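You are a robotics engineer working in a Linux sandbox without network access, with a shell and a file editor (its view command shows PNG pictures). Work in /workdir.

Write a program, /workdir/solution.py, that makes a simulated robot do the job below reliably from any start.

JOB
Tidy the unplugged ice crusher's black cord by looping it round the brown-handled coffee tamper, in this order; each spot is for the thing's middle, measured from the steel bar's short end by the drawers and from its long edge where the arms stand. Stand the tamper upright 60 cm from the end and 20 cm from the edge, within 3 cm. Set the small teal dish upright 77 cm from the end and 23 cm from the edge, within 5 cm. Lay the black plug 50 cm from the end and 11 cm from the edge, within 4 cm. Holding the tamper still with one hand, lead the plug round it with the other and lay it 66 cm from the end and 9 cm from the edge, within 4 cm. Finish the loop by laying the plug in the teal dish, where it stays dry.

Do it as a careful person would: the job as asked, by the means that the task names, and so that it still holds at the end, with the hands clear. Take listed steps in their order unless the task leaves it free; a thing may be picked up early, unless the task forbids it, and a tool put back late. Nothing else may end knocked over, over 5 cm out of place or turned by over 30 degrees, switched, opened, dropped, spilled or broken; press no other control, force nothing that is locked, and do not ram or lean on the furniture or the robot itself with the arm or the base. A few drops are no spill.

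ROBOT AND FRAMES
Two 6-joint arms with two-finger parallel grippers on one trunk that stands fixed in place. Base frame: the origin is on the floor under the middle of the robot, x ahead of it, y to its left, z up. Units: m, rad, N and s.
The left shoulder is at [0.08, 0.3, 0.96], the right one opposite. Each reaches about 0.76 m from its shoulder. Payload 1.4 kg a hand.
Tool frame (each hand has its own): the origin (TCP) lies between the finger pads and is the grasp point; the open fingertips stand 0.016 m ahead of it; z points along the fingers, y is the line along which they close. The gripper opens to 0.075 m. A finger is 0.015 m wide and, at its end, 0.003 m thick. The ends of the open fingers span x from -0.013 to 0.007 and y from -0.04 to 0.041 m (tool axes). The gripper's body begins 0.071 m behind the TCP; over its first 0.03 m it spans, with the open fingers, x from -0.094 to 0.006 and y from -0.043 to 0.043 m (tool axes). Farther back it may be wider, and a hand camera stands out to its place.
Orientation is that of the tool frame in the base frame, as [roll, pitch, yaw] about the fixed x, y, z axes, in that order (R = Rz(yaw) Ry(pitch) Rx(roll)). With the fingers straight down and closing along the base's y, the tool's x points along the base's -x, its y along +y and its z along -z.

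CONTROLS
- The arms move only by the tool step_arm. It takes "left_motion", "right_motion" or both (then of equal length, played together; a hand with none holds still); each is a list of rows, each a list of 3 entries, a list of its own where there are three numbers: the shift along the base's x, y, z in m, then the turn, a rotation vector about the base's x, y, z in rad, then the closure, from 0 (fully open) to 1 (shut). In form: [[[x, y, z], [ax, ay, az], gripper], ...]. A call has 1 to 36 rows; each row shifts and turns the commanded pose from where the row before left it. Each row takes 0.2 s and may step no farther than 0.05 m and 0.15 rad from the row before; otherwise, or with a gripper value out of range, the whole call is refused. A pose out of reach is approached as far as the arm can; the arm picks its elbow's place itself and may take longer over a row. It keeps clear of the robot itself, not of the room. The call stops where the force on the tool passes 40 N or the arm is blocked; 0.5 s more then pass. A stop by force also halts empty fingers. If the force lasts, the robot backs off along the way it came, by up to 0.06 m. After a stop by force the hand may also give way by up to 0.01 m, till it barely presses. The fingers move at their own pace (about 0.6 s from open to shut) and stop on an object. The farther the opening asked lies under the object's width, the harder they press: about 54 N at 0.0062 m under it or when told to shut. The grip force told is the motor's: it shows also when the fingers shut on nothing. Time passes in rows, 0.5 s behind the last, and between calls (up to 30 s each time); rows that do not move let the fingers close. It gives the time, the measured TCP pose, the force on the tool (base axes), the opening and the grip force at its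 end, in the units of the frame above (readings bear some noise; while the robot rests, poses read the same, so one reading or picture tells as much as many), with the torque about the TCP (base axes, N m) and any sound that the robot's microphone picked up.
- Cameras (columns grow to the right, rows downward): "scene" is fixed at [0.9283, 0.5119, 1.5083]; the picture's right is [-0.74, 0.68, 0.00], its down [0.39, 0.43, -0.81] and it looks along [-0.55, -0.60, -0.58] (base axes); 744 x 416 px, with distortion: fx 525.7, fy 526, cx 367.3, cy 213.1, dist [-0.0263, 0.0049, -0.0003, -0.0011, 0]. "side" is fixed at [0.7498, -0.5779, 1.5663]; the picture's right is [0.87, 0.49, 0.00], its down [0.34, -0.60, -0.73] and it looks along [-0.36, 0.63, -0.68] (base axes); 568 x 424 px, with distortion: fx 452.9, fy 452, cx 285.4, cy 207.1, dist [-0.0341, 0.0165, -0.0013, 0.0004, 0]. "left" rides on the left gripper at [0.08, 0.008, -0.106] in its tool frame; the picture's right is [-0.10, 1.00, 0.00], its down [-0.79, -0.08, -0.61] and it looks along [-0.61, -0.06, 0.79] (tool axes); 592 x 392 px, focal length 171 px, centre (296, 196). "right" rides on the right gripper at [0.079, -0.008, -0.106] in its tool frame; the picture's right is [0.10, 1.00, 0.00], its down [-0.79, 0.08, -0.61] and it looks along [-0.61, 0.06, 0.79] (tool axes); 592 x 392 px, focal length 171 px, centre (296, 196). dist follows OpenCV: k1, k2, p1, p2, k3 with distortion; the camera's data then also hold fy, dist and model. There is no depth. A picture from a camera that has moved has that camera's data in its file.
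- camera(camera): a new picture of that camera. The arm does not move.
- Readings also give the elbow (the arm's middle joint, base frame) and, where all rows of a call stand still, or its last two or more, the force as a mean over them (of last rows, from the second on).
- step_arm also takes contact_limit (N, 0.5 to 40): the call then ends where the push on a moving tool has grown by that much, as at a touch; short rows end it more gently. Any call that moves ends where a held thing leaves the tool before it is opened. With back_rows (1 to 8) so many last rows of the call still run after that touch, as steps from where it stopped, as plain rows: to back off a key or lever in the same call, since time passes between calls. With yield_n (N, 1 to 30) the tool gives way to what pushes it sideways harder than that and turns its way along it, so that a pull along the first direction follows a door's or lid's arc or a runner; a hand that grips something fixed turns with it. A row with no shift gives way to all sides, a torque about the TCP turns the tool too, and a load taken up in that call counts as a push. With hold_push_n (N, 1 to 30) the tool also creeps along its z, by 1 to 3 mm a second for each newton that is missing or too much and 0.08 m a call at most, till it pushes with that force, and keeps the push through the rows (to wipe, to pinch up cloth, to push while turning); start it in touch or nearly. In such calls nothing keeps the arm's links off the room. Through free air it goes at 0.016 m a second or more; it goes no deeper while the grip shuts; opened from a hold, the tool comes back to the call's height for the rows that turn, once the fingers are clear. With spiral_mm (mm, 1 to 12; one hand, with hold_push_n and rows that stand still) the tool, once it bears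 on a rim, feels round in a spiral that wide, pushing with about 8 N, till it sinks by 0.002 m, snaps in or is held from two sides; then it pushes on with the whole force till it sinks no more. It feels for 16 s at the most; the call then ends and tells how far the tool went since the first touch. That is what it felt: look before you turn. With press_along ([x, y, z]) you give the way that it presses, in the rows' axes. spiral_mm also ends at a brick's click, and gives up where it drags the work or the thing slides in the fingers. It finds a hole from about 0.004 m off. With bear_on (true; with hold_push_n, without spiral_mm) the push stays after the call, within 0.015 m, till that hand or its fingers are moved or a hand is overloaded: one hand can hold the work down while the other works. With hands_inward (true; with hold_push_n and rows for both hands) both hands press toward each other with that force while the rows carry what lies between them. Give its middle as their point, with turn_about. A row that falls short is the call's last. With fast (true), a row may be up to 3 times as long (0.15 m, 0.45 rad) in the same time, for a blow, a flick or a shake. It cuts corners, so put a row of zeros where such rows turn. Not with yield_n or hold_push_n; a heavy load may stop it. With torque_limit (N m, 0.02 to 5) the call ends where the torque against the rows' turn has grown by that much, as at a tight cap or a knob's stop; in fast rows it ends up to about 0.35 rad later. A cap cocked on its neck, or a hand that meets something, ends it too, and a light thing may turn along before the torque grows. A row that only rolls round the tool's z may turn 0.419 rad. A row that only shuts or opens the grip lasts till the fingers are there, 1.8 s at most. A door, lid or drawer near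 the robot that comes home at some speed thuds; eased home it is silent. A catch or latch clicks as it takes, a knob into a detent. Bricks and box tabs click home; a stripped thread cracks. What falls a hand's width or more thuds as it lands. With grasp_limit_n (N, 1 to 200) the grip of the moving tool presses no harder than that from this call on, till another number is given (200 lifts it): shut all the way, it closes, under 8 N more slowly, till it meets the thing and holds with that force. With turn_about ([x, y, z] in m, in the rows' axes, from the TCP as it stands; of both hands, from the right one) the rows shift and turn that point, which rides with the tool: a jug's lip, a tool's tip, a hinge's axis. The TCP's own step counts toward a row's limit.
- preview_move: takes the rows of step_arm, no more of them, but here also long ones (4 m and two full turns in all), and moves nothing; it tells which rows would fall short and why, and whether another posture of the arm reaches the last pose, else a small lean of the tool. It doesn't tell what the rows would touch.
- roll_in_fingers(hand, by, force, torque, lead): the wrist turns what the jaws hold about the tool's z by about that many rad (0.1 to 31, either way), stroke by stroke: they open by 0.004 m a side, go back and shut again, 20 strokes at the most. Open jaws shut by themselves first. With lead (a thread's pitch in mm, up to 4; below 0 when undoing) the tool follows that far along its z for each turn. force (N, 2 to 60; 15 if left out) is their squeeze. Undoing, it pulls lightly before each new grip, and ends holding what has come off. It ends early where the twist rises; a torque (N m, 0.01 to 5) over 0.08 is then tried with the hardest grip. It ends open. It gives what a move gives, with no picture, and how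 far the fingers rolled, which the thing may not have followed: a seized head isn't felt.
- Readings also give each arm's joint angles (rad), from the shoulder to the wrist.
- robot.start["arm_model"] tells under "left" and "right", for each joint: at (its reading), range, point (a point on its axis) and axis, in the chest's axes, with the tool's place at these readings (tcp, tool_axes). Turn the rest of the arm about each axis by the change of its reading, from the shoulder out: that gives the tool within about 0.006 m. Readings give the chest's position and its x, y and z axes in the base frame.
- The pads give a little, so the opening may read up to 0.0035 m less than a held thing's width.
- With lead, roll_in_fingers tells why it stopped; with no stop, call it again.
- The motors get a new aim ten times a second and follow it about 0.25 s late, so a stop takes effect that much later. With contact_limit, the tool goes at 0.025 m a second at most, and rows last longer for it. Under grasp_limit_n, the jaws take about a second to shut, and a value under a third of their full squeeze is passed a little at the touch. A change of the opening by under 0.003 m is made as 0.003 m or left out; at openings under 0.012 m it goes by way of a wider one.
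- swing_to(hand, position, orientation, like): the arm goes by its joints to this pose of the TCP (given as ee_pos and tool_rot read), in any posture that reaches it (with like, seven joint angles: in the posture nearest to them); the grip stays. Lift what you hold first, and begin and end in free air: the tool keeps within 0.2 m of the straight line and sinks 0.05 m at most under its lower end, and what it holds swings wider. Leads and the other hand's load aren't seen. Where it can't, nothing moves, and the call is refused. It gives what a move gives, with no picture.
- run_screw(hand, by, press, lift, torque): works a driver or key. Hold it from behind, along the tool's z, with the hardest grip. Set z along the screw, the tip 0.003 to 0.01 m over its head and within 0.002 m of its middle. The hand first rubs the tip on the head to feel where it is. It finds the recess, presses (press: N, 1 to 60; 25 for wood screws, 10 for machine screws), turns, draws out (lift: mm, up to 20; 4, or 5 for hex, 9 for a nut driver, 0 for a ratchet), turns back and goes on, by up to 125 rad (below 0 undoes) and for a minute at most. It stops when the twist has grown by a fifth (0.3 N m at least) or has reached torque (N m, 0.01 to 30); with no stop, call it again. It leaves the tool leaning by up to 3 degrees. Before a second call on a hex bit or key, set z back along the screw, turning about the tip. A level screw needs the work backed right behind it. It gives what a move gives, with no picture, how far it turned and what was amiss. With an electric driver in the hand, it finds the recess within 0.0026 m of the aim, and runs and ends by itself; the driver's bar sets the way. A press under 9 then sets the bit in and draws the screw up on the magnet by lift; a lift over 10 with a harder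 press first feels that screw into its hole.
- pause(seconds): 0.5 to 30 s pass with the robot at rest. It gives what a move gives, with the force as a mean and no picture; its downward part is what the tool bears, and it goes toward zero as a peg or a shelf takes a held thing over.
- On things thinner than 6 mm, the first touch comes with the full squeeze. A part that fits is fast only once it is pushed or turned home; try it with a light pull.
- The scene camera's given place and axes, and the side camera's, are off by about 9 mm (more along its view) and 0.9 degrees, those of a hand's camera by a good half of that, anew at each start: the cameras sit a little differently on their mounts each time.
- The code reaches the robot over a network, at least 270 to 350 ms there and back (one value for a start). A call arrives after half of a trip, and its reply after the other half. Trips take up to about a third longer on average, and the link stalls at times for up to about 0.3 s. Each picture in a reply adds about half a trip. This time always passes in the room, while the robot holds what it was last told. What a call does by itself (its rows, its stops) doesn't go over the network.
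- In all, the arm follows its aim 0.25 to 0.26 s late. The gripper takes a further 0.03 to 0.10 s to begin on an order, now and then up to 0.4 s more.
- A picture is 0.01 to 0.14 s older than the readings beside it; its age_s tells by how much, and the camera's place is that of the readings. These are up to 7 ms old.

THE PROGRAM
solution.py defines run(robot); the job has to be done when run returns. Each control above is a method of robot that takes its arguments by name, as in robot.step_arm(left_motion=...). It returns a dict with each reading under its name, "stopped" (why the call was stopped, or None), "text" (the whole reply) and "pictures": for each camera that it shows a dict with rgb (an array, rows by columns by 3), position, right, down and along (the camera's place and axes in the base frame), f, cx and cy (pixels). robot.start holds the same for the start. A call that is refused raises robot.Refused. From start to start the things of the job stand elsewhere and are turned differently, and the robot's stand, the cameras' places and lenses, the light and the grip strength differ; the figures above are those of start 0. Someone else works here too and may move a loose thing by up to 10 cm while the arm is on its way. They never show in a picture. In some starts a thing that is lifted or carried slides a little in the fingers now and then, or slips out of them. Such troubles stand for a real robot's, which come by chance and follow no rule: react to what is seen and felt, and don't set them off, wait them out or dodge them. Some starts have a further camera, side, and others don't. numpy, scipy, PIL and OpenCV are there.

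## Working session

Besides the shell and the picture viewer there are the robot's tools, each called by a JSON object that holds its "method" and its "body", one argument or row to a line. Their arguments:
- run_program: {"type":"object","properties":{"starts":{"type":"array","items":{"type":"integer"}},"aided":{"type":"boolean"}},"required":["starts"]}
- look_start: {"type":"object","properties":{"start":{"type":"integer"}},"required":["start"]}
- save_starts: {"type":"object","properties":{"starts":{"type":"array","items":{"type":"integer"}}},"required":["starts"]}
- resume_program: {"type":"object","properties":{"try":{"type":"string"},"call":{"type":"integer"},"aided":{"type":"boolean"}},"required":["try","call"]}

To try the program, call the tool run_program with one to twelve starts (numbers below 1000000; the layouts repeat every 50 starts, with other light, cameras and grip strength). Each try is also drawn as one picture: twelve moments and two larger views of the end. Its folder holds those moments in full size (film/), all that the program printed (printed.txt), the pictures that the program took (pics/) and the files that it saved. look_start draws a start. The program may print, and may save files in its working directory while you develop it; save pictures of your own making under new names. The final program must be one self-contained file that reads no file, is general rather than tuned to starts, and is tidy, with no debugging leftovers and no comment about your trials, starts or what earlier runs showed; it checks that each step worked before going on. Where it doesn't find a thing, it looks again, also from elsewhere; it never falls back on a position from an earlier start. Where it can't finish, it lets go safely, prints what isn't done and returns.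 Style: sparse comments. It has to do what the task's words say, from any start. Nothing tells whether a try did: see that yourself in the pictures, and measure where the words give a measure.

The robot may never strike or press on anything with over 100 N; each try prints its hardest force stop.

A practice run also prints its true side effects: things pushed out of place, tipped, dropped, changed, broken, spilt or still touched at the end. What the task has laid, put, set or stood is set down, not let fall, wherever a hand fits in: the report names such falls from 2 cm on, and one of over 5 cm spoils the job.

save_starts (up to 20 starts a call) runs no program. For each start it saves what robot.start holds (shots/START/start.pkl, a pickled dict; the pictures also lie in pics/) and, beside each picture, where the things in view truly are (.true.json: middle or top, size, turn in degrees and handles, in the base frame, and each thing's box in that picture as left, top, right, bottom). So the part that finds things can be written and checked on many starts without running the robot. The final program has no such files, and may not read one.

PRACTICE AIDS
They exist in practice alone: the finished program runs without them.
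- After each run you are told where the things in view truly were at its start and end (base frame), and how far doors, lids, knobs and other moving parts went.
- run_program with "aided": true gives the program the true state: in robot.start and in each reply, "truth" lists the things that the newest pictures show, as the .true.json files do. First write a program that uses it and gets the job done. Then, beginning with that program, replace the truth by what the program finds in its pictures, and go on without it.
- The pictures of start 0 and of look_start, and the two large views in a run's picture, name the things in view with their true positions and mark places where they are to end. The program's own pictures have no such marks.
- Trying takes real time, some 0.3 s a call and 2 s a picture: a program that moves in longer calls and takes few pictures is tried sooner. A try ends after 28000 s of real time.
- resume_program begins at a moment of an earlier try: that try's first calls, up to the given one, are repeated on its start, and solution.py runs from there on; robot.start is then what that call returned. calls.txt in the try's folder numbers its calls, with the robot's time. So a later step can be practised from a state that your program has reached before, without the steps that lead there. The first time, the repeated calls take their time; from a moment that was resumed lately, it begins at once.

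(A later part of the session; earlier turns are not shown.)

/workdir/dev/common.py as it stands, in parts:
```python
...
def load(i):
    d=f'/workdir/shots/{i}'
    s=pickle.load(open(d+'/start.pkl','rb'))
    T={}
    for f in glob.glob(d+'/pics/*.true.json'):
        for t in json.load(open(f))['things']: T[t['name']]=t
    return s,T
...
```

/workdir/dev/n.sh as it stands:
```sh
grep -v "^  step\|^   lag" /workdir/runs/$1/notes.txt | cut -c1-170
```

View /workdir/view/m.png

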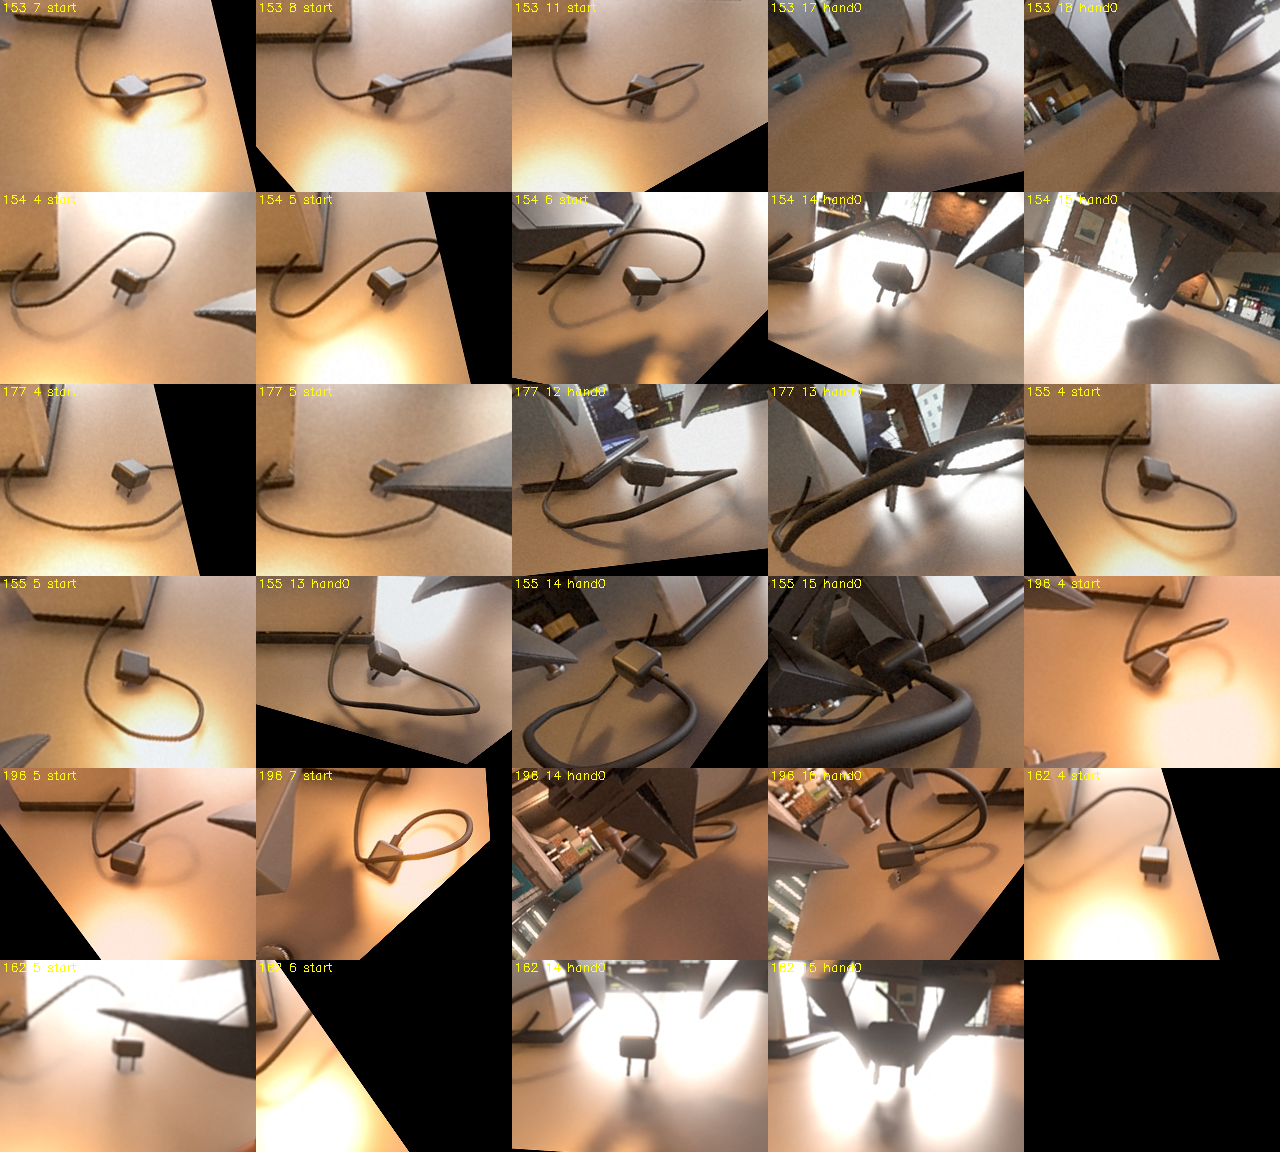

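```bash
cd /workdir; cat > dev/tr.py <<'E'
# tr.py RUN name: changes in a thing's true place
import pickle,sys,glob,numpy as np
L=pickle.load(open(glob.glob(f'/workdir/runs/*{sys.argv[1]}')[-1]+'/log.pkl','rb'));last=None
for k,e in enumerate(L):
    for t in e[1].get('truth') or []:
        if sys.argv[2] in t['name'] and 'goal' not in t['name']:
            c=np.array(t['centre'])
            if last is None or np.linalg.norm(c-last)>.004: print(k,e[0],'t',e[1]['clock'],c.round(3));last=c
E
python3 dev/tr.py 027_start153 jigger; python3 dev/tr.py 027_start162 tamper; sh dev/n.sh 027_start162 | awk '/== S3/,0' | grep -v "^twists" | cut -c1-100; grep -n "45" dev/thtab.py | cut -c1-700
```

```text
0 start t 0.0 [ 0.5   -0.35   0.943]
0 start t 0.0 [ 0.49  -0.011  0.944]
== S3
plan plug right 0.523 tilt 16.0 y [0.906 0.376 0.194]
saw 41 plug 0.39 [ 89 575] was [ 93 572] -66 err [-1. -1.]
saw 44 plug 0.38 [118 495] was [115 495] -51 err [-1. -1.]
S3 [118 495] th -51 true [121 502  19]
saw 47 plug 0.49 [121 494] was [118 495] -51 err [ 2. -2.]
cord 0.44 -52 plug -51
saw 47 plug 0.49 [121 494] was None -51 err [ 2. -2.]
S3 [121 494] th -51 true [121 502  19]
saw 47 tamper 0.47 [208 599] was [203 597]  err [ 3. -1.]
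saw 47 dish 0.34 [225 780] was [235 782]  err [-3. -2.]
wrap 91.0 0.082
== S4
hold gap 0.034 [ 0.382 -0.858 -0.342]
hold gap 0.041 [ 0.382 -0.858 -0.342]
hold gap 0.041 [ 0.382 -0.858 -0.342]
plan tamper left 2.389 tilt 70.0 y [0.914 0.407 0.   ]
saw 49 tamper 0.32 [260 601] was [208 599]  err [-1. -1.]
1:THTAB={0: (0.594, -0.268, 63.0, 0.415), 1: (0.471, -0.355, 216.0, 0.429), 3: (0.616, -0.18, 324.0, 0.413), 4: (0.698, -0.321, 312.0, 0.407), 5: (0.652, -0.191, 279.0, 0.415), 6: (0.543, -0.351, 208.0, 0.429), 7: (0.6, -0.27, 34.0, 0.413), 8: (0.61, -0.111, 134.0, 0.437), 9: (0.515, -0.277, 90.0, 0.416), 10: (0.675, -0.264, 158.0, 0.425), 11: (0.549, -0.175, 13.0, 0.394), 12: (0.659, -0.305, -6.0, 0.403), 13: (0.578, -0.263, 45.0, 0.407), 14: (0.598, -0.339, 156.0, 0.422), 15: (0.494, -0.329, -56.0, 0.412), 16: (0.634, -0.315, 24.0, 0.423), 17: (0.561, -0.307, -101.0, 0.412), 18: (0.632, -0.307, 131.0, 0.425), 19: (0.515, -0.242, 160.0, 0.418), 20: (0.642, -0.34, 224.0, 0.429), 21: (0.654, Traceback (most recent call last):
  File "/workdir/dev/tr.py", line 8, in <module>
    if last is None or np.linalg.norm(c-last)>.004: print(k,e[0],'t',e[1]['clock'],c.round(3));last=c
                                                                     ~~~~^^^^^^^^^
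KeyError: 'clock'
Traceback (most recent call last):
  File "/workdir/dev/tr.py", line 8, in <module>
    if last is None or np.linalg.norm(c-last)>.004: print(k,e[0],'t',e[1]['clock'],c.round(3));last=c
                                                                     ~~~~^^^^^^^^^
KeyError: 'clock'
```

```bash
cd /workdir; ls; wc -l src/*.py; cat build.sh; cat src/a_head.py src/b_world.py
```

```text
build.sh
dev
pics
runs
shots
solution.py
src
src_v1
src_v2
src_v3
src_v4
start0
summ.py
view
   76 src/a_head.py
  100 src/b_world.py
  111 src/c_arm.py
  397 src/d_plan.py
  160 src/e_view.py
  413 src/f_eyes.py
  487 src/g_job.py
 1744 total
cat src/a_head.py dev/devlog.py src/b_world.py src/c_arm.py src/d_plan.py src/e_view.py src/f_eyes.py src/g_job.py dev/devtail.py > solution.py
"""Loop the ice crusher's cord round the tamper and lay its plug in the dish."""
import copy
import re
from dataclasses import dataclass, field

import cv2
import numpy as np
from scipy import ndimage
from scipy.spatial import distance
from scipy.spatial.transform import Rotation

TOP = 0.9
UP = np.array([0.0, 0.0, 1.0])
OPEN = 0.075
SIDES = ("left", "right")

# Spots as (from the long edge, from the short end).
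TAMPER_SPOT, DISH_SPOT = (0.20, 0.60), (0.23, 0.77)
FIRST_SPOT, SECOND_SPOT = (0.11, 0.50), (0.09, 0.66)
# The bar's fronts stand 2 cm proud of its top; spots are measured from between the two.
PROUD = 0.015


class Trouble(Exception):
    pass


class NoMove(Trouble):
    pass


class Unlooped(Trouble):
    pass


def unit(v):
    return v / np.maximum(np.linalg.norm(v, axis=-1, keepdims=True), 1e-9)


def wrap(angle):
    return (angle + np.pi) % (2 * np.pi) - np.pi


def turn(vector):
    vector = np.asarray(vector, float)
    return Rotation.from_rotvec(vector.reshape(-1, 3)).as_matrix().reshape(vector.shape + (3,))


def yawed(angle):
    return turn(np.multiply.outer(angle, UP))


def heading(angle):
    return np.stack([np.cos(angle), np.sin(angle), np.zeros_like(angle)], -1)


def apply(R, v):
    return np.einsum("...ij,...j->...i", R, v)


def pointing(azimuth, tilt):
    """Tool axes with the fingers tilted from straight down toward an azimuth, closing level."""
    return yawed(azimuth) @ turn(np.multiply.outer(tilt, [0, -1, 0])) @ np.diag([-1.0, 1, -1])


def bearing(v):
    return np.arctan2(v[..., 1], v[..., 0])


def grid(*axes):
    return np.stack(np.meshgrid(*axes, indexing="ij"), -1).reshape(-1, len(axes))


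def apart(a, b):
    return np.linalg.norm((np.asarray(a) - b)[..., :2], axis=-1)


# ---------------------------------------------------------------- what stands on the bar

# Radius and height; width in the grip, and the opening that lets go.
SIZES = {"tamper": (0.0275, 0.088, 0.036, OPEN), "dish": (0.045, 0.037, 0.004, 0.035),
         "plug": (0.027, 0.045, 0.036, 0.06), "jigger": (0.024, 0.086, 0, 0)}
CRUSHER = np.array([0.25, 0.19, 0.32])
DISH_FLOOR = 0.007
# The cord's length, where it leaves the crusher's front, and how far from the plug's middle it ends.
CORD, OUTLET, RELIEF = 0.415, np.array([-0.01, -0.07, 0.05]), 0.031


@dataclass
class Thing:
    name: str
    at: np.ndarray
    score: float = 1.0
    middle: np.ndarray = None
    axes: np.ndarray = None
    twist: float = None

    def __post_init__(self):
        self.radius, self.height, self.held, self.release = SIZES[self.name]

    @property
    def centre(self):
        return self.at if self.middle is None else self.middle


@dataclass
class World:
    lip: float = 0.3
    end: float = None
    crusher: np.ndarray = None
    things: dict = field(default_factory=dict)
    cord: np.ndarray = None
    misses: list = field(default_factory=list)

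    def spot(self, measures):
        return np.array([self.lip - PROUD + measures[0], self.end + measures[1], TOP])

    def measures(self, at):
        return (at - self.spot((0, 0)))[..., :2]

    @property
    def anchor(self):
        return self.crusher + OUTLET

    def tethered(self, at, twists):
        """The nearest places that the cord lets the plug have at these twists."""
        out = (at + RELIEF * heading(twists) - self.anchor) * [1, 1, 0]
        bend = np.abs(twists - bearing(-out))
        reach = CORD - 0.016 - 0.022 * (bend - np.sin(bend))
        return at - unit(out) * np.maximum(apart(out, 0) - reach, 0)[:, None]

    def room(self, centres, radii, touching=(), exempt=0):
        """Distance of balls from the things; the first `exempt` balls may touch those named."""
        room = np.full(centres.shape[:-1], 0.1)
        for thing in self.things.values():
            gap = np.hypot(np.maximum(apart(centres, thing.at) - thing.radius, 0),
                           np.maximum(centres[..., 2] - thing.at[2] - thing.height, 0)) - radii
            if thing.name in touching:
                gap[..., :exempt] = 0.1
                gap += 0.01
            room = np.minimum(room, gap)
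        return room if self.crusher is None else np.minimum(room, self.off_crusher(centres) - radii)

    def off_crusher(self, points):
        outside = np.abs(points - self.crusher - CRUSHER * [0.5, 0, 0.5]) - CRUSHER / 2
        return np.linalg.norm(np.maximum(outside, 0), axis=-1)

    def free(self, thing, at):
        """Whether a thing can be set down at a place."""
        return at[0] > self.lip + thing.radius and all(
            apart(at, other.at) > thing.radius + other.radius for other in self.things.values() if other.name != thing.name)

    def sweep(self, thing, track, into=()):
        """A cost for carrying a thing's foot along this track."""
        cost = 0.0
        for other in self.things.values():
            if other.name not in (thing.name, *into):
                gap = apart(track, other.at) - thing.radius - other.radius
                gap = np.maximum(gap, track[:, 2] - other.at[2] - other.height)
                if gap.min() < min(0.004, gap[0] - 0.002, gap[-1] - 0.002):
                    return np.inf
                cost += 6 * (np.maximum(1 - gap / 0.03, 0) ** 2).mean()
        return cost

    def on_cord(self, p, R, opening):
        """A cost for grasps whose fingers would come down or close on the cord."""
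        if self.cord is None:
            return 0.0
        local = (self.cord[:-3] - p[:, None]) @ R
        local[..., 1] = np.abs(local[..., 1])
        outside = np.abs(local - [-0.006, 0.012 + opening / 4, -0.012]) - [0.014, opening / 4 - 0.006, 0.03]
        return 5 * np.maximum(1 - np.linalg.norm(np.maximum(outside, 0), axis=-1).min(1) / 0.014, 0) ** 2

    def wrapped(self, at):
        """The angle by which the cord goes round a place, on its side toward the short end first."""
        return -wrap(np.diff(bearing(self.cord - at))).sum()
```

```bash
cd /workdir; cat src/c_arm.py src/d_plan.py
```

```text
# ---------------------------------------------------------------- arms

FINGER_BALLS = np.array([(-0.003, 0.002, 0.008, 0.008), (-0.008, 0.005, -0.012, 0.013),
                         (-0.014, 0.011, -0.038, 0.02), (-0.012, 0.016, -0.06, 0.02),
                         (-0.045, 0.01, -0.058, 0.02), (-0.075, 0.01, -0.066, 0.017)])
HAND_BALLS = np.array([(x, y, -0.088, 0.027) for x in (-0.018, -0.07) for y in (-0.025, 0.025)]
                      + [(-0.044, 0, -0.125, 0.036), (-0.044, 0, -0.166, 0.045), (0.015, 0, -0.12, 0.013),
                         (0.045, 0, -0.12, 0.013), (0.086, -0.01, -0.114, 0.02), (0.086, 0.01, -0.114, 0.02)])
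TIPS = 4


class Arm:
    """Kinematics in true poses, which differ from the readings by a bias in each joint."""

    def __init__(self, side, model, chest, read):
        used = [i for i, axis in enumerate(model["axis"]) if any(axis)]
        self.side = side
        self.at, self.limits = np.array(model["at"])[used], np.array(model["range"])[used]
        self.points, self.axes = np.array(model["point"])[used] + chest, unit(np.array(model["axis"])[used])
        self.tcp = np.array(model["tcp"]) + chest
        self.tool = Rotation.from_matrix(np.transpose(model["tool_axes"])).as_matrix()
        at, axes = self.points, self.axes
        wrist = at[5] + axes[5] * ((at[4] - at[5]) @ axes[5])
        self.base, self.wrist = at[0], (wrist - self.tcp) @ self.tool
        self.links = np.linalg.norm([at[2] - at[1], at[3] - at[2], wrist - at[3]], axis=1)
        self.signs = np.sign([axes[0, 2], -1, -1, -1, axes[4] @ np.cross(self.tool[:, 2], axes[1]),
                              axes[5] @ self.tool[:, 2]])
        self.zero = self._chain(self.tcp, self.tool)[0]
        self.bias, self.drift, self.offset = np.zeros(6), np.zeros(3), np.zeros(3)
        self.read, self.width, self.closure = read, OPEN, 0.0
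        self.rest = self.joints(*self.outward(0.3, 0, TOP, 0))[0]

    def _chain(self, p, R):
        wrist, along = p + R @ self.wrist, R[..., 2]
        out = unit((wrist - self.base) * [1, 1, 0])
        across = np.cross(UP, out)
        sideways = (along * across).sum(-1)
        down = unit(along - sideways[..., None] * across)
        knuckle = wrist - self.links[2] * down
        shoulder = np.r_[self.base[:2], self.points[1, 2]] + apart(self.points[1], self.base) * out
        run, rise = ((knuckle - shoulder) * out).sum(-1), (knuckle - shoulder)[..., 2]
        span, (a, b) = np.hypot(run, rise), self.links[:2]
        upper = np.arctan2(rise, run) + np.arccos(np.clip((a * a + span ** 2 - b * b) / (2 * a * span), -1, 1))
        bend = -np.arccos(np.clip((span ** 2 - a * a - b * b) / (2 * a * b), -1, 1))
        back = np.cross(across, down)
        angles = np.stack([np.arctan2(out[..., 1], out[..., 0]), upper, bend,
                           np.arctan2(down[..., 2], (down * out).sum(-1)) - upper - bend,
                           np.arcsin(np.clip(sideways, -1, 1)),
                           np.arctan2(-(R[..., 1] * back).sum(-1), (R[..., 0] * back).sum(-1))], -1)
        elbow = shoulder + a * (np.cos(upper)[..., None] * out + np.sin(upper)[..., None] * UP)
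        return angles, a + b - span, elbow, knuckle, wrist - 0.065 * back

    def _reach(self, q):
        p, R = self.tcp, self.tool
        for i in reversed(range(6)):
            step = turn(np.multiply.outer(q[..., i] - self.at[i], self.axes[i]))
            p, R = self.points[i] + apply(step, p - self.points[i]), step @ R
        return p, R

    def _angles(self, p, R):
        angles, slack = self._chain(p, R)[:2]
        middle = self.limits.mean(1)
        return middle + wrap(self.at + self.signs * (angles - self.zero) - middle), slack

    def _error(self, q):
        (p, R), (true_p, true_R) = self._reach(q), self.pose_at(q)
        return true_p - p, true_R @ np.swapaxes(R, -1, -2)

    def set_bias(self, bias):
        """The readings give the tool's place rightly in the posture of rest, whatever the bias."""
        self.bias, self.drift = bias, self._reach(self.rest + bias)[0] - self._reach(self.rest)[0] + self.offset

    def joint_axes(self):
        R = self._reach(self._angles(*self.read)[0] + 1e-3 * np.eye(7, 6))[1]
        return Rotation.from_matrix(R[:6] @ R[6].T).as_rotvec() / 1e-3

    def to_read(self, p, R):
        shift, skew = self._error(self.joints(p, R)[0])
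        return p - shift, np.swapaxes(skew, -1, -2) @ R

    @property
    def pose(self):
        shift, skew = self._error(self._angles(*self.read)[0])
        return self.read[0] + shift, skew @ self.read[1]

    def joints(self, p, R):
        """Joint angles, and the room left to the limits of reach in metres (negative: out of reach)."""
        q, slack = self._angles(p + self.drift, R)
        q = q - self.bias
        room = np.minimum(q - self.limits[:, 0], self.limits[:, 1] - q).min(-1)
        return q, np.minimum(slack - 0.005, 0.08 * (room - 0.08))

    def pose_at(self, q):
        p, R = self._reach(q + self.bias)
        return p - self.drift, R

    def balls(self, p, R, width):
        """Balls that cover hand and forearm, the fingertips first."""
        fingers = np.repeat(FINGER_BALLS + [0, width / 2, 0, 0], 2, 0)
        fingers[::2, 1] *= -1
        hand = np.vstack([fingers, HAND_BALLS])
        elbow, knuckle, motor = (joint - self.drift for joint in self._chain(p + self.drift, R)[2:])
        limb = np.stack([motor] + [knuckle + t * (elbow - knuckle) for t in np.linspace(0, 1, 5)], -2)
        centres = np.concatenate([p[..., None, :] + np.einsum("...ij,nj->...ni", R, hand[:, :3]), limb], -2)
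        return centres, np.r_[hand[:, 3], 0.045, np.full(5, 0.05)]

    def outward(self, reach, azimuth, z, tilt):
        azimuth = np.radians(azimuth)
        return np.r_[self.base[:2], z] + reach * heading(azimuth), pointing(azimuth, np.radians(tilt))


# ---------------------------------------------------------------- planning

ARMS_APART = 0.01
SPINS = np.radians(np.arange(-260, 141, 10))


@dataclass
class Grasps:
    """Candidate tool poses at a thing."""
    p: np.ndarray
    R: np.ndarray
    cost: np.ndarray
    opening: float

    def __getitem__(self, index):
        return Grasps(self.p[index], self.R[index], self.cost[index], self.opening)


@dataclass
class Move:
    cost: float
    p: np.ndarray
    R: np.ndarray
    opening: float
    spins: np.ndarray = None
    track: np.ndarray = None
    marks: list = None
    poke: tuple = None

    def part(self, first, last):
        return self.p[first:last + 1], self.R[first:last + 1]


def aimed(closing, most_askew, tilts):
    """Tool axes that close about along a line, with how far each is askew of it."""
    azimuth, tilt = np.radians(grid(np.arange(-180, 180, 6), tilts)).T
    along = pointing(azimuth, tilt)[..., 2][(tilt > 0) | (azimuth == 0)]
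    askew = np.abs(np.arcsin(np.clip(along @ closing, -1, 1)))
    along, askew = along[askew < most_askew], askew[askew < most_askew]
    y = unit(closing - along * (along @ closing)[:, None])
    R = np.stack([np.cross(y, along), y, along], -1)
    return np.concatenate([R, R * [-1, -1, 1]]), np.tile(askew, 2)


def tamper_grasps(tamper, height=0.068, rolls=(0,)):
    azimuth, tilt, roll = np.radians(grid(np.arange(-110, 111, 4), np.arange(14, 80, 4), rolls)).T
    R = pointing(azimuth, tilt) @ yawed(roll)
    return Grasps(np.tile(tamper.at + height * UP, (len(R), 1)), R, (tilt - 0.8) ** 2 + 3 * roll ** 2, OPEN)


def dish_grasps(dish):
    found = []
    for out in heading(np.radians(np.arange(0, 360, 10))):
        down = unit(-0.017 * out - 0.037 * UP)
        R, askew = aimed(unit(0.037 * out - 0.017 * UP), 0.35, np.arange(15, 66, 3))
        lean = np.arccos(np.clip(R[..., 2] @ down, -1, 1))
        p = np.tile(dish.at + 0.0435 * out + 0.037 * UP + 0.006 * down, (len(R), 1))
        found.append([a[lean < 0.75] for a in (p, R, 12 * askew ** 2 + 2 * lean ** 2)])
    return Grasps(*map(np.concatenate, zip(*found)), 0.04)


def plug_grasps(plug):
    found = []
    for axis, penalty in ((0, 0.0), (2, 0.6), (1, 2.5)):
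        closing = plug.axes[:, axis]
        if abs(closing[2]) < 0.6:
            R, askew = aimed(closing, 0.6, np.arange(0, 60, 4))
            p = plug.middle - 0.002 * R[..., 2] - 0.0095 * (axis == 2) * closing
            dip = 0.016 * -R[:, 2, 2] + 0.04 * np.abs(R[:, 2, 1]) + 0.01 * np.abs(R[:, 2, 0])
            p[:, 2] = np.maximum(p[:, 2], TOP + 0.004 + dip)
            found.append((p, R, penalty + 5 * askew ** 2 + 0.5 * (1 + R[:, 2, 2]) + 60 * (p[:, 2] - plug.middle[2])))
    return Grasps(*map(np.concatenate, zip(*found)), OPEN)


def backed_off(p, R, by=0.065):
    return p + by * unit(0.5 * UP - R[..., 2]), R


def line(start, end, count):
    t = np.linspace(0, 1, count)[:, None]
    swing = Rotation.from_matrix(end[1] @ start[1].T).as_rotvec()
    return start[0] + t * (end[0] - start[0]), turn(t * swing) @ start[1]


def swings(R):
    return Rotation.from_matrix(R[1:] @ R[:-1].transpose(0, 2, 1)).as_rotvec()


class Planner:
    def __init__(self, world, arms):
        self.world, self.arms = world, arms

    def gaps(self, arm, p, R, width, touching=(), other=None):
        """Room between the arm and the bar's top, and between the arm and all else."""
        centres, radii = arm.balls(p, R, width)
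        world = self.world
        off_edge = np.maximum(world.lip - 0.02 - centres[..., 0], 0)
        floor = np.hypot(off_edge, np.maximum(centres[..., 2] - TOP, 0)) - radii
        floor[..., TIPS:] -= 0.005
        mount = np.hypot(apart(centres, arm.base), np.maximum(centres[..., 2] - 1, 0)) - 0.055
        mount[..., -5:] = 0.2
        rest = np.minimum(world.room(centres, radii, touching, 3 * TIPS), np.minimum(mount, apart(centres, 0) - 0.02) - radii)
        mate = self.arms.get(SIDES[arm.side == "left"])
        if mate is None:
            return floor.min(-1), rest.min(-1)
        near, size = mate.balls(*(other or mate.pose), mate.width)
        flat = centres.reshape(-1, 3)
        close = np.linalg.norm(flat - near.mean(0), axis=1) < 0.4
        between = np.full(len(flat), 0.1)
        if close.any():
            between[close] = (distance.cdist(flat[close], near) - size).min(1) - ARMS_APART
        between = between.reshape(centres.shape[:-1]) - radii
        return floor.min(-1), np.minimum(rest, between).min(-1)

    def strain(self, arm, p, R, width, touching=(), other=None):
        """A cost for standing at these poses; infinite where the arm can't."""
        reach = arm.joints(p, R)[1]
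        cost = np.full(reach.shape, np.inf)
        ok = reach > 0
        if ok.any():
            floor, rest = self.gaps(arm, p[ok], R[ok], width, touching, other)
            tight = 3 * np.maximum(1 - rest / 0.03, 0) ** 2 + np.maximum(1 - reach[ok] / 0.015, 0) ** 2
            cost[ok] = np.where((floor > -0.001) & (rest > -0.003), tight, np.inf)
        return cost

    def feasible(self, arm, thing, grasps, keep=250):
        grasps = grasps[arm.joints(grasps.p, grasps.R)[1] > 0]
        grasps.cost = (grasps.cost + self.strain(arm, grasps.p, grasps.R, grasps.opening, (thing.name,))
                       + 0.3 * self.strain(arm, *backed_off(grasps.p, grasps.R), grasps.opening, (thing.name,))
                       + self.world.on_cord(grasps.p, grasps.R, grasps.opening)
                       + sum(2 * np.exp(2 * ((grasps.R * missed).sum((1, 2)) - 3)) for missed in self.world.misses))
        order = np.argsort(grasps.cost)
        order = order[np.isfinite(grasps.cost[order])]
        return grasps[order[::max(1, len(order) // (4 * keep))][:4 * keep]]

    def carry(self, thing, grasp, goal, spin, bow, lift=0.015):
        """Tool poses from the grasp to the goal: up, across on a bow, down."""
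        t = np.linspace(0, 1, 17)
        travel = goal - thing.at
        track = thing.at + np.outer(t, travel) + np.outer(bow * 4 * t * (1 - t), np.cross(UP, unit(travel))) + lift * UP
        track = np.vstack([thing.at, track, goal])
        spun = yawed(spin * np.r_[0, t, 1])
        return track + apply(spun, grasp[0] - thing.at), spun @ grasp[1], track

    def transfer(self, arm, thing, grasps, goal):
        """The cheapest grasp and carry that bring a round thing to the goal."""
        grasps = self.feasible(arm, thing, grasps)
        touching = (thing.name,)
        index, spin = grid(np.arange(len(grasps.p)), np.radians(np.arange(-96, 97, 8))).T
        index = index.astype(int)
        p, R = goal + apply(yawed(spin), grasps.p[index] - thing.at), yawed(spin) @ grasps.R[index]
        cost = np.where(arm.joints(p, R)[1] > 0, grasps.cost[index] + 0.1 * spin ** 2, np.inf)
        order = np.argsort(cost)[:min(np.isfinite(cost).sum(), 4000)]
        cost = (cost[order] + self.strain(arm, p[order], R[order], thing.release, touching)
                + 0.3 * self.strain(arm, *backed_off(p[order], R[order]), thing.release, touching))
        best = None
        for k in np.argsort(cost)[:60]:
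            if not np.isfinite(cost[k]) or best and cost[k] > best.cost:
                break
            i = index[order[k]]
            for rank, bow in enumerate((0, 0.04, -0.04, 0.09, -0.09)):
                *path, track = self.carry(thing, (grasps.p[i], grasps.R[i]), goal, spin[order[k]], bow)
                total = (cost[k] + 0.1 * rank + self.strain(arm, *path, thing.held, touching).mean()
                         + self.world.sweep(thing, track))
                if np.isfinite(total) and (best is None or total < best.cost):
                    best = Move(total, *path, grasps.opening, track=track)
        return best

    def eased(self, arm, plug, grasps, place, live):
        """Poses that hold the plug over a place after each turn, leaning it where reach demands, and that lean."""
        i, j = np.nonzero(live)
        middle = (place + plug.middle - plug.at)[j]
        spun = yawed(SPINS)[j]
        offset, R = apply(spun, grasps.p[i] - plug.middle), spun @ grasps.R[i]
        tilt = np.interp(apart(middle, arm.base), [0.3, 0.45, 0.58, 0.66], [0.1, 0.3, 0.65, 0.85])
        easy = pointing(bearing(middle - arm.base), tilt)[..., 2]
        full = unit(np.cross(R[..., 2], easy)) * np.arccos(np.clip((R[..., 2] * easy).sum(-1, keepdims=True), -1, 1))
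        poses = np.zeros(live.shape + (3,)), np.zeros(live.shape + (3, 3)), np.zeros(live.shape)
        best, k = np.full(len(i), -np.inf), np.arange(len(i))
        for share in (0, 0.2, 0.4, 0.65, 0.9):
            leant, lean = turn(share * full[k]), share * np.linalg.norm(full[k], axis=1)
            rise = np.minimum(2 * lean, 1) * max(TOP + 0.032 - plug.middle[2], 0.003)
            trial = middle[k] + apply(leant, offset[k]) + rise[:, None] * UP, leant @ R[k], lean
            reach = arm.joints(*trial[:2])[1]
            better = reach > np.where(best[k] > 0, best[k] + 0.004, best[k])
            for kept, new in zip(poses, trial):
                kept[i[k[better]], j[k[better]]] = new[better]
            best[k[better]] = reach[better]
            k = k[best[k] < 0.011]
            if not len(k):
                break
        return poses

    def endings(self, arm, plug, row, touching):
        """Grasps on the plug, and what it costs to let go at this row's place after each turn."""
        grasps = self.feasible(arm, plug, plug_grasps(plug), 150)
        live = np.tile(np.abs(SPINS - row[3] / 2) < np.abs(row[3] / 2) + 0.9, (len(grasps.p), 1))
        if not live.any():
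            return grasps, None, None, np.full(live.shape, np.inf)
        p, R, lean = self.eased(arm, plug, grasps, self.world.tethered(row[:3], plug.twist + SPINS), live)
        cost = np.where(live, row[4] * (SPINS - row[3]) ** 2 + 6 * lean ** 2, np.inf)
        for back, weight in ((0, 1), (0.065, 0.3)):
            live = np.isfinite(cost)
            cost[live] += weight * self.strain(arm, *backed_off(p[live], R[live], back), plug.release, touching)
        return grasps, p, R, cost

    def lead(self, arm, plug, way, into=()):
        """The cheapest grasp and turns that take the plug along rows of (place, wished turn, weight of the wish)."""
        counts = np.maximum(np.linalg.norm(np.diff(way[:, :3], axis=0), axis=1) / 0.025, np.abs(np.diff(way[:, 3])) / 0.4)
        marks = np.r_[0, np.cumsum(np.maximum(np.ceil(counts), 1))].astype(int)
        rows = np.stack([np.interp(np.arange(marks[-1] + 1), marks, column) for column in way.T], 1)
        touching = ("plug", *into)
        grasps, _, _, ending = self.endings(arm, plug, way[-1], touching)
        promise = grasps.cost + ending.min(1)
        order = np.argsort(promise)[:np.isfinite(promise).sum()]
        if not len(order):
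            return None
        order = order[np.unique((np.linspace(0, 1, 70) ** 2 * (len(order) - 1)).astype(int))]
        grasps = grasps[order]
        total = np.where(SPINS == 0, grasps.cost[:, None], np.inf)
        change = np.abs(SPINS[:, None] - SPINS)
        change = np.where(change < 0.55, 0.3 * change ** 2, np.inf)
        trace = []
        for k, row in enumerate(rows[1:], 1):
            options = total[:, None] + (change if 1 < k < marks[-1] else np.where(change > 0, np.inf, 0))
            total = options.min(2) + row[4] * (SPINS - row[3]) ** 2
            live = total < total.min() + 15
            if not live.any():
                return None
            places = self.world.tethered(row[:3], plug.twist + SPINS) if k > 1 else np.tile(row[:3], (len(SPINS), 1))
            p, R, lean = self.eased(arm, plug, grasps, places, live)
            total[~live] = np.inf
            total[live] += 0.3 * self.strain(arm, p[live], R[live], plug.held, touching) + 0.4 * lean[live] ** 2
            trace.append((options.argmin(2), p, R, places, lean))
        total += ending[order]
        if not np.isfinite(total).any():
            return None
        i, j = np.unravel_index(total.argmin(), total.shape)
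        steps = []
        for came, p, R, places, lean in reversed(trace):
            steps.insert(0, (p[i, j], R[i, j], SPINS[j], places[j], lean[i, j]))
            j = came[i, j]
        p, R, spins, track, lean = map(np.array, zip((grasps.p[i], grasps.R[i], 0, plug.at, 0), *steps))
        NOTE("twists", np.degrees(plug.twist + spins[marks]).round(), "lean", np.degrees(lean[marks]).round(), total.min())  #DEV
        return Move(total.min(), p, R, OPEN, spins, track, marks)

    def poke(self, arm, tips, mates):
        """Poses that put the shut fingertips on these points, clear of the other arm at its poses."""
        leans = np.radians(grid(np.arange(-40, 31, 10), np.arange(21, 56, 3)))
        R = pointing(bearing(tips - arm.base)[:, None] + leans[:, 0], np.broadcast_to(leans[:, 1], (len(tips), len(leans))))
        p = tips[:, None] - 0.016 * R[..., 2] - 0.007 * R[..., 0, None][..., 2, :] * UP
        change = 12 * ((leans[:, None] - leans) ** 2).sum(-1)
        total, trace = np.zeros(len(leans)), []
        for k in range(len(tips)):
            reach = arm.joints(p[k], R[k])[1]
            gap = self.gaps(arm, p[k], R[k], 0, other=(mates[0][k], mates[1][k]))[1]
            trace.append((total + change).argmin(1))
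            total = ((total + change).min(1) + leans[:, 1] + 0.5 * np.abs(leans[:, 0] + 0.15) + 100 * np.maximum(0.028 - gap, 0)
                     + 60 * np.maximum(0.025 - reach, 0) + np.where((reach > 0) & (gap > 0.012), 0, np.inf))
        if not np.isfinite(total).any():
            return None
        index = [total.argmin()]
        for came in reversed(trace[1:]):
            index.insert(0, came[index[0]])
        p, R = p[np.arange(len(tips)), index], R[np.arange(len(tips)), index]
        NOTE("poke", np.degrees(leans[index[0]]).T.round(), np.array([self.gaps(arm, p[k], R[k], 0, other=(mates[0][k], mates[1][k]))[1] for k in range(len(p))]).min())  #DEV
        return p, R

    def hold(self, arm, tamper, mate, row):
        """The grasp on the tamper that leaves the other arm room to lay the plug at this row's place."""
        grasps = tamper_grasps(tamper, 0.073, (-60, -45, -30, -15, 0, 15, 30))
        grasps.p -= 0.006 * grasps.R[..., 2]
        grasps.cost *= 0.1
        grasps = self.feasible(arm, tamper, grasps, 150)
        plug = self.world.things["plug"]
        takes, p, R, cost = Planner(self.world, {}).endings(mate, plug, row, ("plug",))
        cost += takes.cost[:, None]
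        live = cost < cost.min(initial=1e3) + 3.5
        if not live.any() or not len(grasps.p):
            return None
        step = max(1, live.sum() // 250)
        mine, sizes = arm.balls(grasps.p, grasps.R, tamper.held)
        theirs, radii = mate.balls(p[live][::step], R[live][::step], plug.release)
        gap = np.array([(distance.cdist(mine.reshape(-1, 3), balls) - radii).min(1) for balls in theirs])
        gap = (gap.reshape(len(theirs), -1, len(sizes)) - sizes).min(2)
        total = cost[live][::step, None] + 150 * np.maximum(0.04 - gap, 0) + 0.5 * grasps.cost
        k = total.min(0).argmin()
        NOTE("hold gap", gap[total[:, k].argmin(), k], grasps.R[k, :, 2])  #DEV
        return Move(total[:, k].min(), grasps.p[k:k + 1], grasps.R[k:k + 1], OPEN)

    def route(self, arm, p, R):
        """A free path by the joints to this pose, by way of up to two other postures."""
        start, end = arm.joints(*arm.pose)[0], arm.joints(p, R)[0]
        ends = arm.pose_at(np.array([start, end]))
        floor, rest = (gap.min() for gap in self.gaps(arm, *ends, arm.width))
        rng = np.random.default_rng(0)
        t = np.linspace(0, 1, 10)[:-1, None, None]
        best = (np.inf, None)
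        for spread, count in ((0, 1), (0.2, 120), (0.45, 200)):
            raised = np.array([0, -0.6, 0, 0, 0, 0]) * spread
            noise = spread * (rng.normal(size=(count, 6)) + 0.5 * rng.normal(size=(2, count, 6))) + raised
            share = rng.uniform(0, 0.35, (count, 1))
            knots = [start, start + share * (end - start) + noise[0], end - share * (end - start) + noise[1], end]
            knots = [np.broadcast_to(np.clip(k, *arm.limits.T), (count, 6)) for k in knots]
            q = np.concatenate([a + t * (b - a) for a, b in zip(knots, knots[1:])] + [knots[-1][None]])
            path = arm.pose_at(q)
            below, around = self.gaps(arm, *path, arm.width)
            back, reach = arm.joints(*path)
            steps = np.linalg.norm(np.diff(path[0], axis=0), axis=-1)
            squeeze = np.maximum(1 - np.minimum(below, around) / 0.035, 0) ** 2
            cost = (steps * (1 + 12 * squeeze[1:])).sum(0) + 0.04 * np.linalg.norm(np.diff(q, axis=0), axis=-1).sum(0)
            ok = ((below.min(0) > min(floor - 0.002, 0.008)) & (around.min(0) > min(rest - 0.002, 0.012))
                  & (reach.min(0) > min(reach[0, 0], reach[-1, 0], 0) - 0.001) & (np.abs(back - q).max((0, 2)) < 0.05))
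            cost[~ok] = np.inf
            k = cost.argmin()
            if cost[k] < best[0]:
                best = cost[k], (path[0][:, k], path[1][:, k])
            if best[1] is not None and (spread > 0 or squeeze.max() < 0.05):
                return best[1]
        raise Trouble(f"the {arm.side} arm has no free way")


# ---------------------------------------------------------------- moving

def reading(reply, side):
    return np.array(reply[f"{side}_ee_pos"]), Rotation.from_euler("xyz", reply[f"{side}_tool_rot"]).as_matrix()


class Rig:
    def __init__(self, robot):
        self.robot, start = robot, robot.start
        self.arms = {side: Arm(side, start["arm_model"][side], np.array(start["chest position"]), reading(start, side))
                     for side in SIDES}

    def note(self, reply):
        for side, arm in self.arms.items():
            arm.read, arm.width = reading(reply, side), reply[f"{side}_gripper_width"]
        return reply

    def send(self, rows, **options):
        reply = self.note(self.robot.step_arm(**{f"{arm.side}_motion": rows[arm] for arm in rows}, **options))
        for arm in rows: LOG("step", arm.side, len(rows[arm]), reply)  #DEV
        return reply

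    def together(self, paths, speed, batch=36, slack=0.03):
        """Runs arms along true poses in step, at so many metres a row; tells why it stopped early, if it did."""
        knots, effort = {}, 1e-6
        for arm, path in paths.items():
            p, R = arm.to_read(*path)
            p, R = np.vstack([arm.read[0], p]), np.concatenate([arm.read[1][None], R])
            knots[arm] = p, R, swings(R)
            effort = np.maximum(effort, np.maximum(np.linalg.norm(np.diff(p, axis=0), axis=1) / speed,
                                                   np.linalg.norm(swings(R), axis=1) / min(0.13, 6 * speed)))
        clock = np.r_[0, np.cumsum(effort)]
        at = np.interp(np.linspace(0, clock[-1], int(np.ceil(clock[-1])) + 1), clock, np.arange(len(clock)))
        k = np.minimum(at.astype(int), len(effort) - 1)
        t = (at - k)[:, None]
        rows, aims = {}, {}
        for arm, (p, R, swing) in knots.items():
            aims[arm] = p[k] + t * (p[k + 1] - p[k])
            rows[arm] = [[shift.tolist(), swung.tolist(), arm.closure]
                         for shift, swung in zip(np.diff(aims[arm], axis=0), swings(turn(t * swing[k]) @ R[k]))]
        done, count = 0, len(at) - 1
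        while done < count:
            reply = self.send({arm: rows[arm][done:done + batch] for arm in rows})
            if reply["stopped"]:
                return reply["stopped"]
            short = re.search(r"as far as the arm can: row (\d+)", reply["text"])
            done = min(done + (int(short[1]) if short else batch), count)
            lags = {arm: arm.read[0] - aims[arm][done] for arm in rows}
            if batch < 36: NOTE("   lag", *lags.values())  #DEV
            if done < count and max(map(np.linalg.norm, lags.values())) > slack:
                if not short:
                    self.send({arm: [[np.clip(lag / 4, -0.025, 0.025).tolist(), [0, 0, 0], arm.closure]] * 4 for arm, lag in lags.items()})
                return "fell short"
        return None

    def follow(self, arm, path, speed, batch=36):
        return self.together({arm: path}, speed, batch)

    def straight(self, arm, p, R, speed=0.012, within=0.003, tries=3):
        for _ in range(tries):
            stopped = self.follow(arm, line(arm.pose, (p, R), 2), speed)
            if stopped or np.linalg.norm(arm.pose[0] - p) < within:
                return stopped
        return None

    def fingers(self, arm, opening, force=200):
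        arm.closure = float(np.clip(1 - opening / OPEN, 0, 1))
        self.send({arm: [[[0, 0, 0], [0, 0, 0], arm.closure]] * 3}, grasp_limit_n=force)

    def picture(self, camera):
        reply = self.robot.camera(camera=camera)
        LOG("pic", camera, 0, reply)  #DEV
        return reply["pictures"][camera]
```

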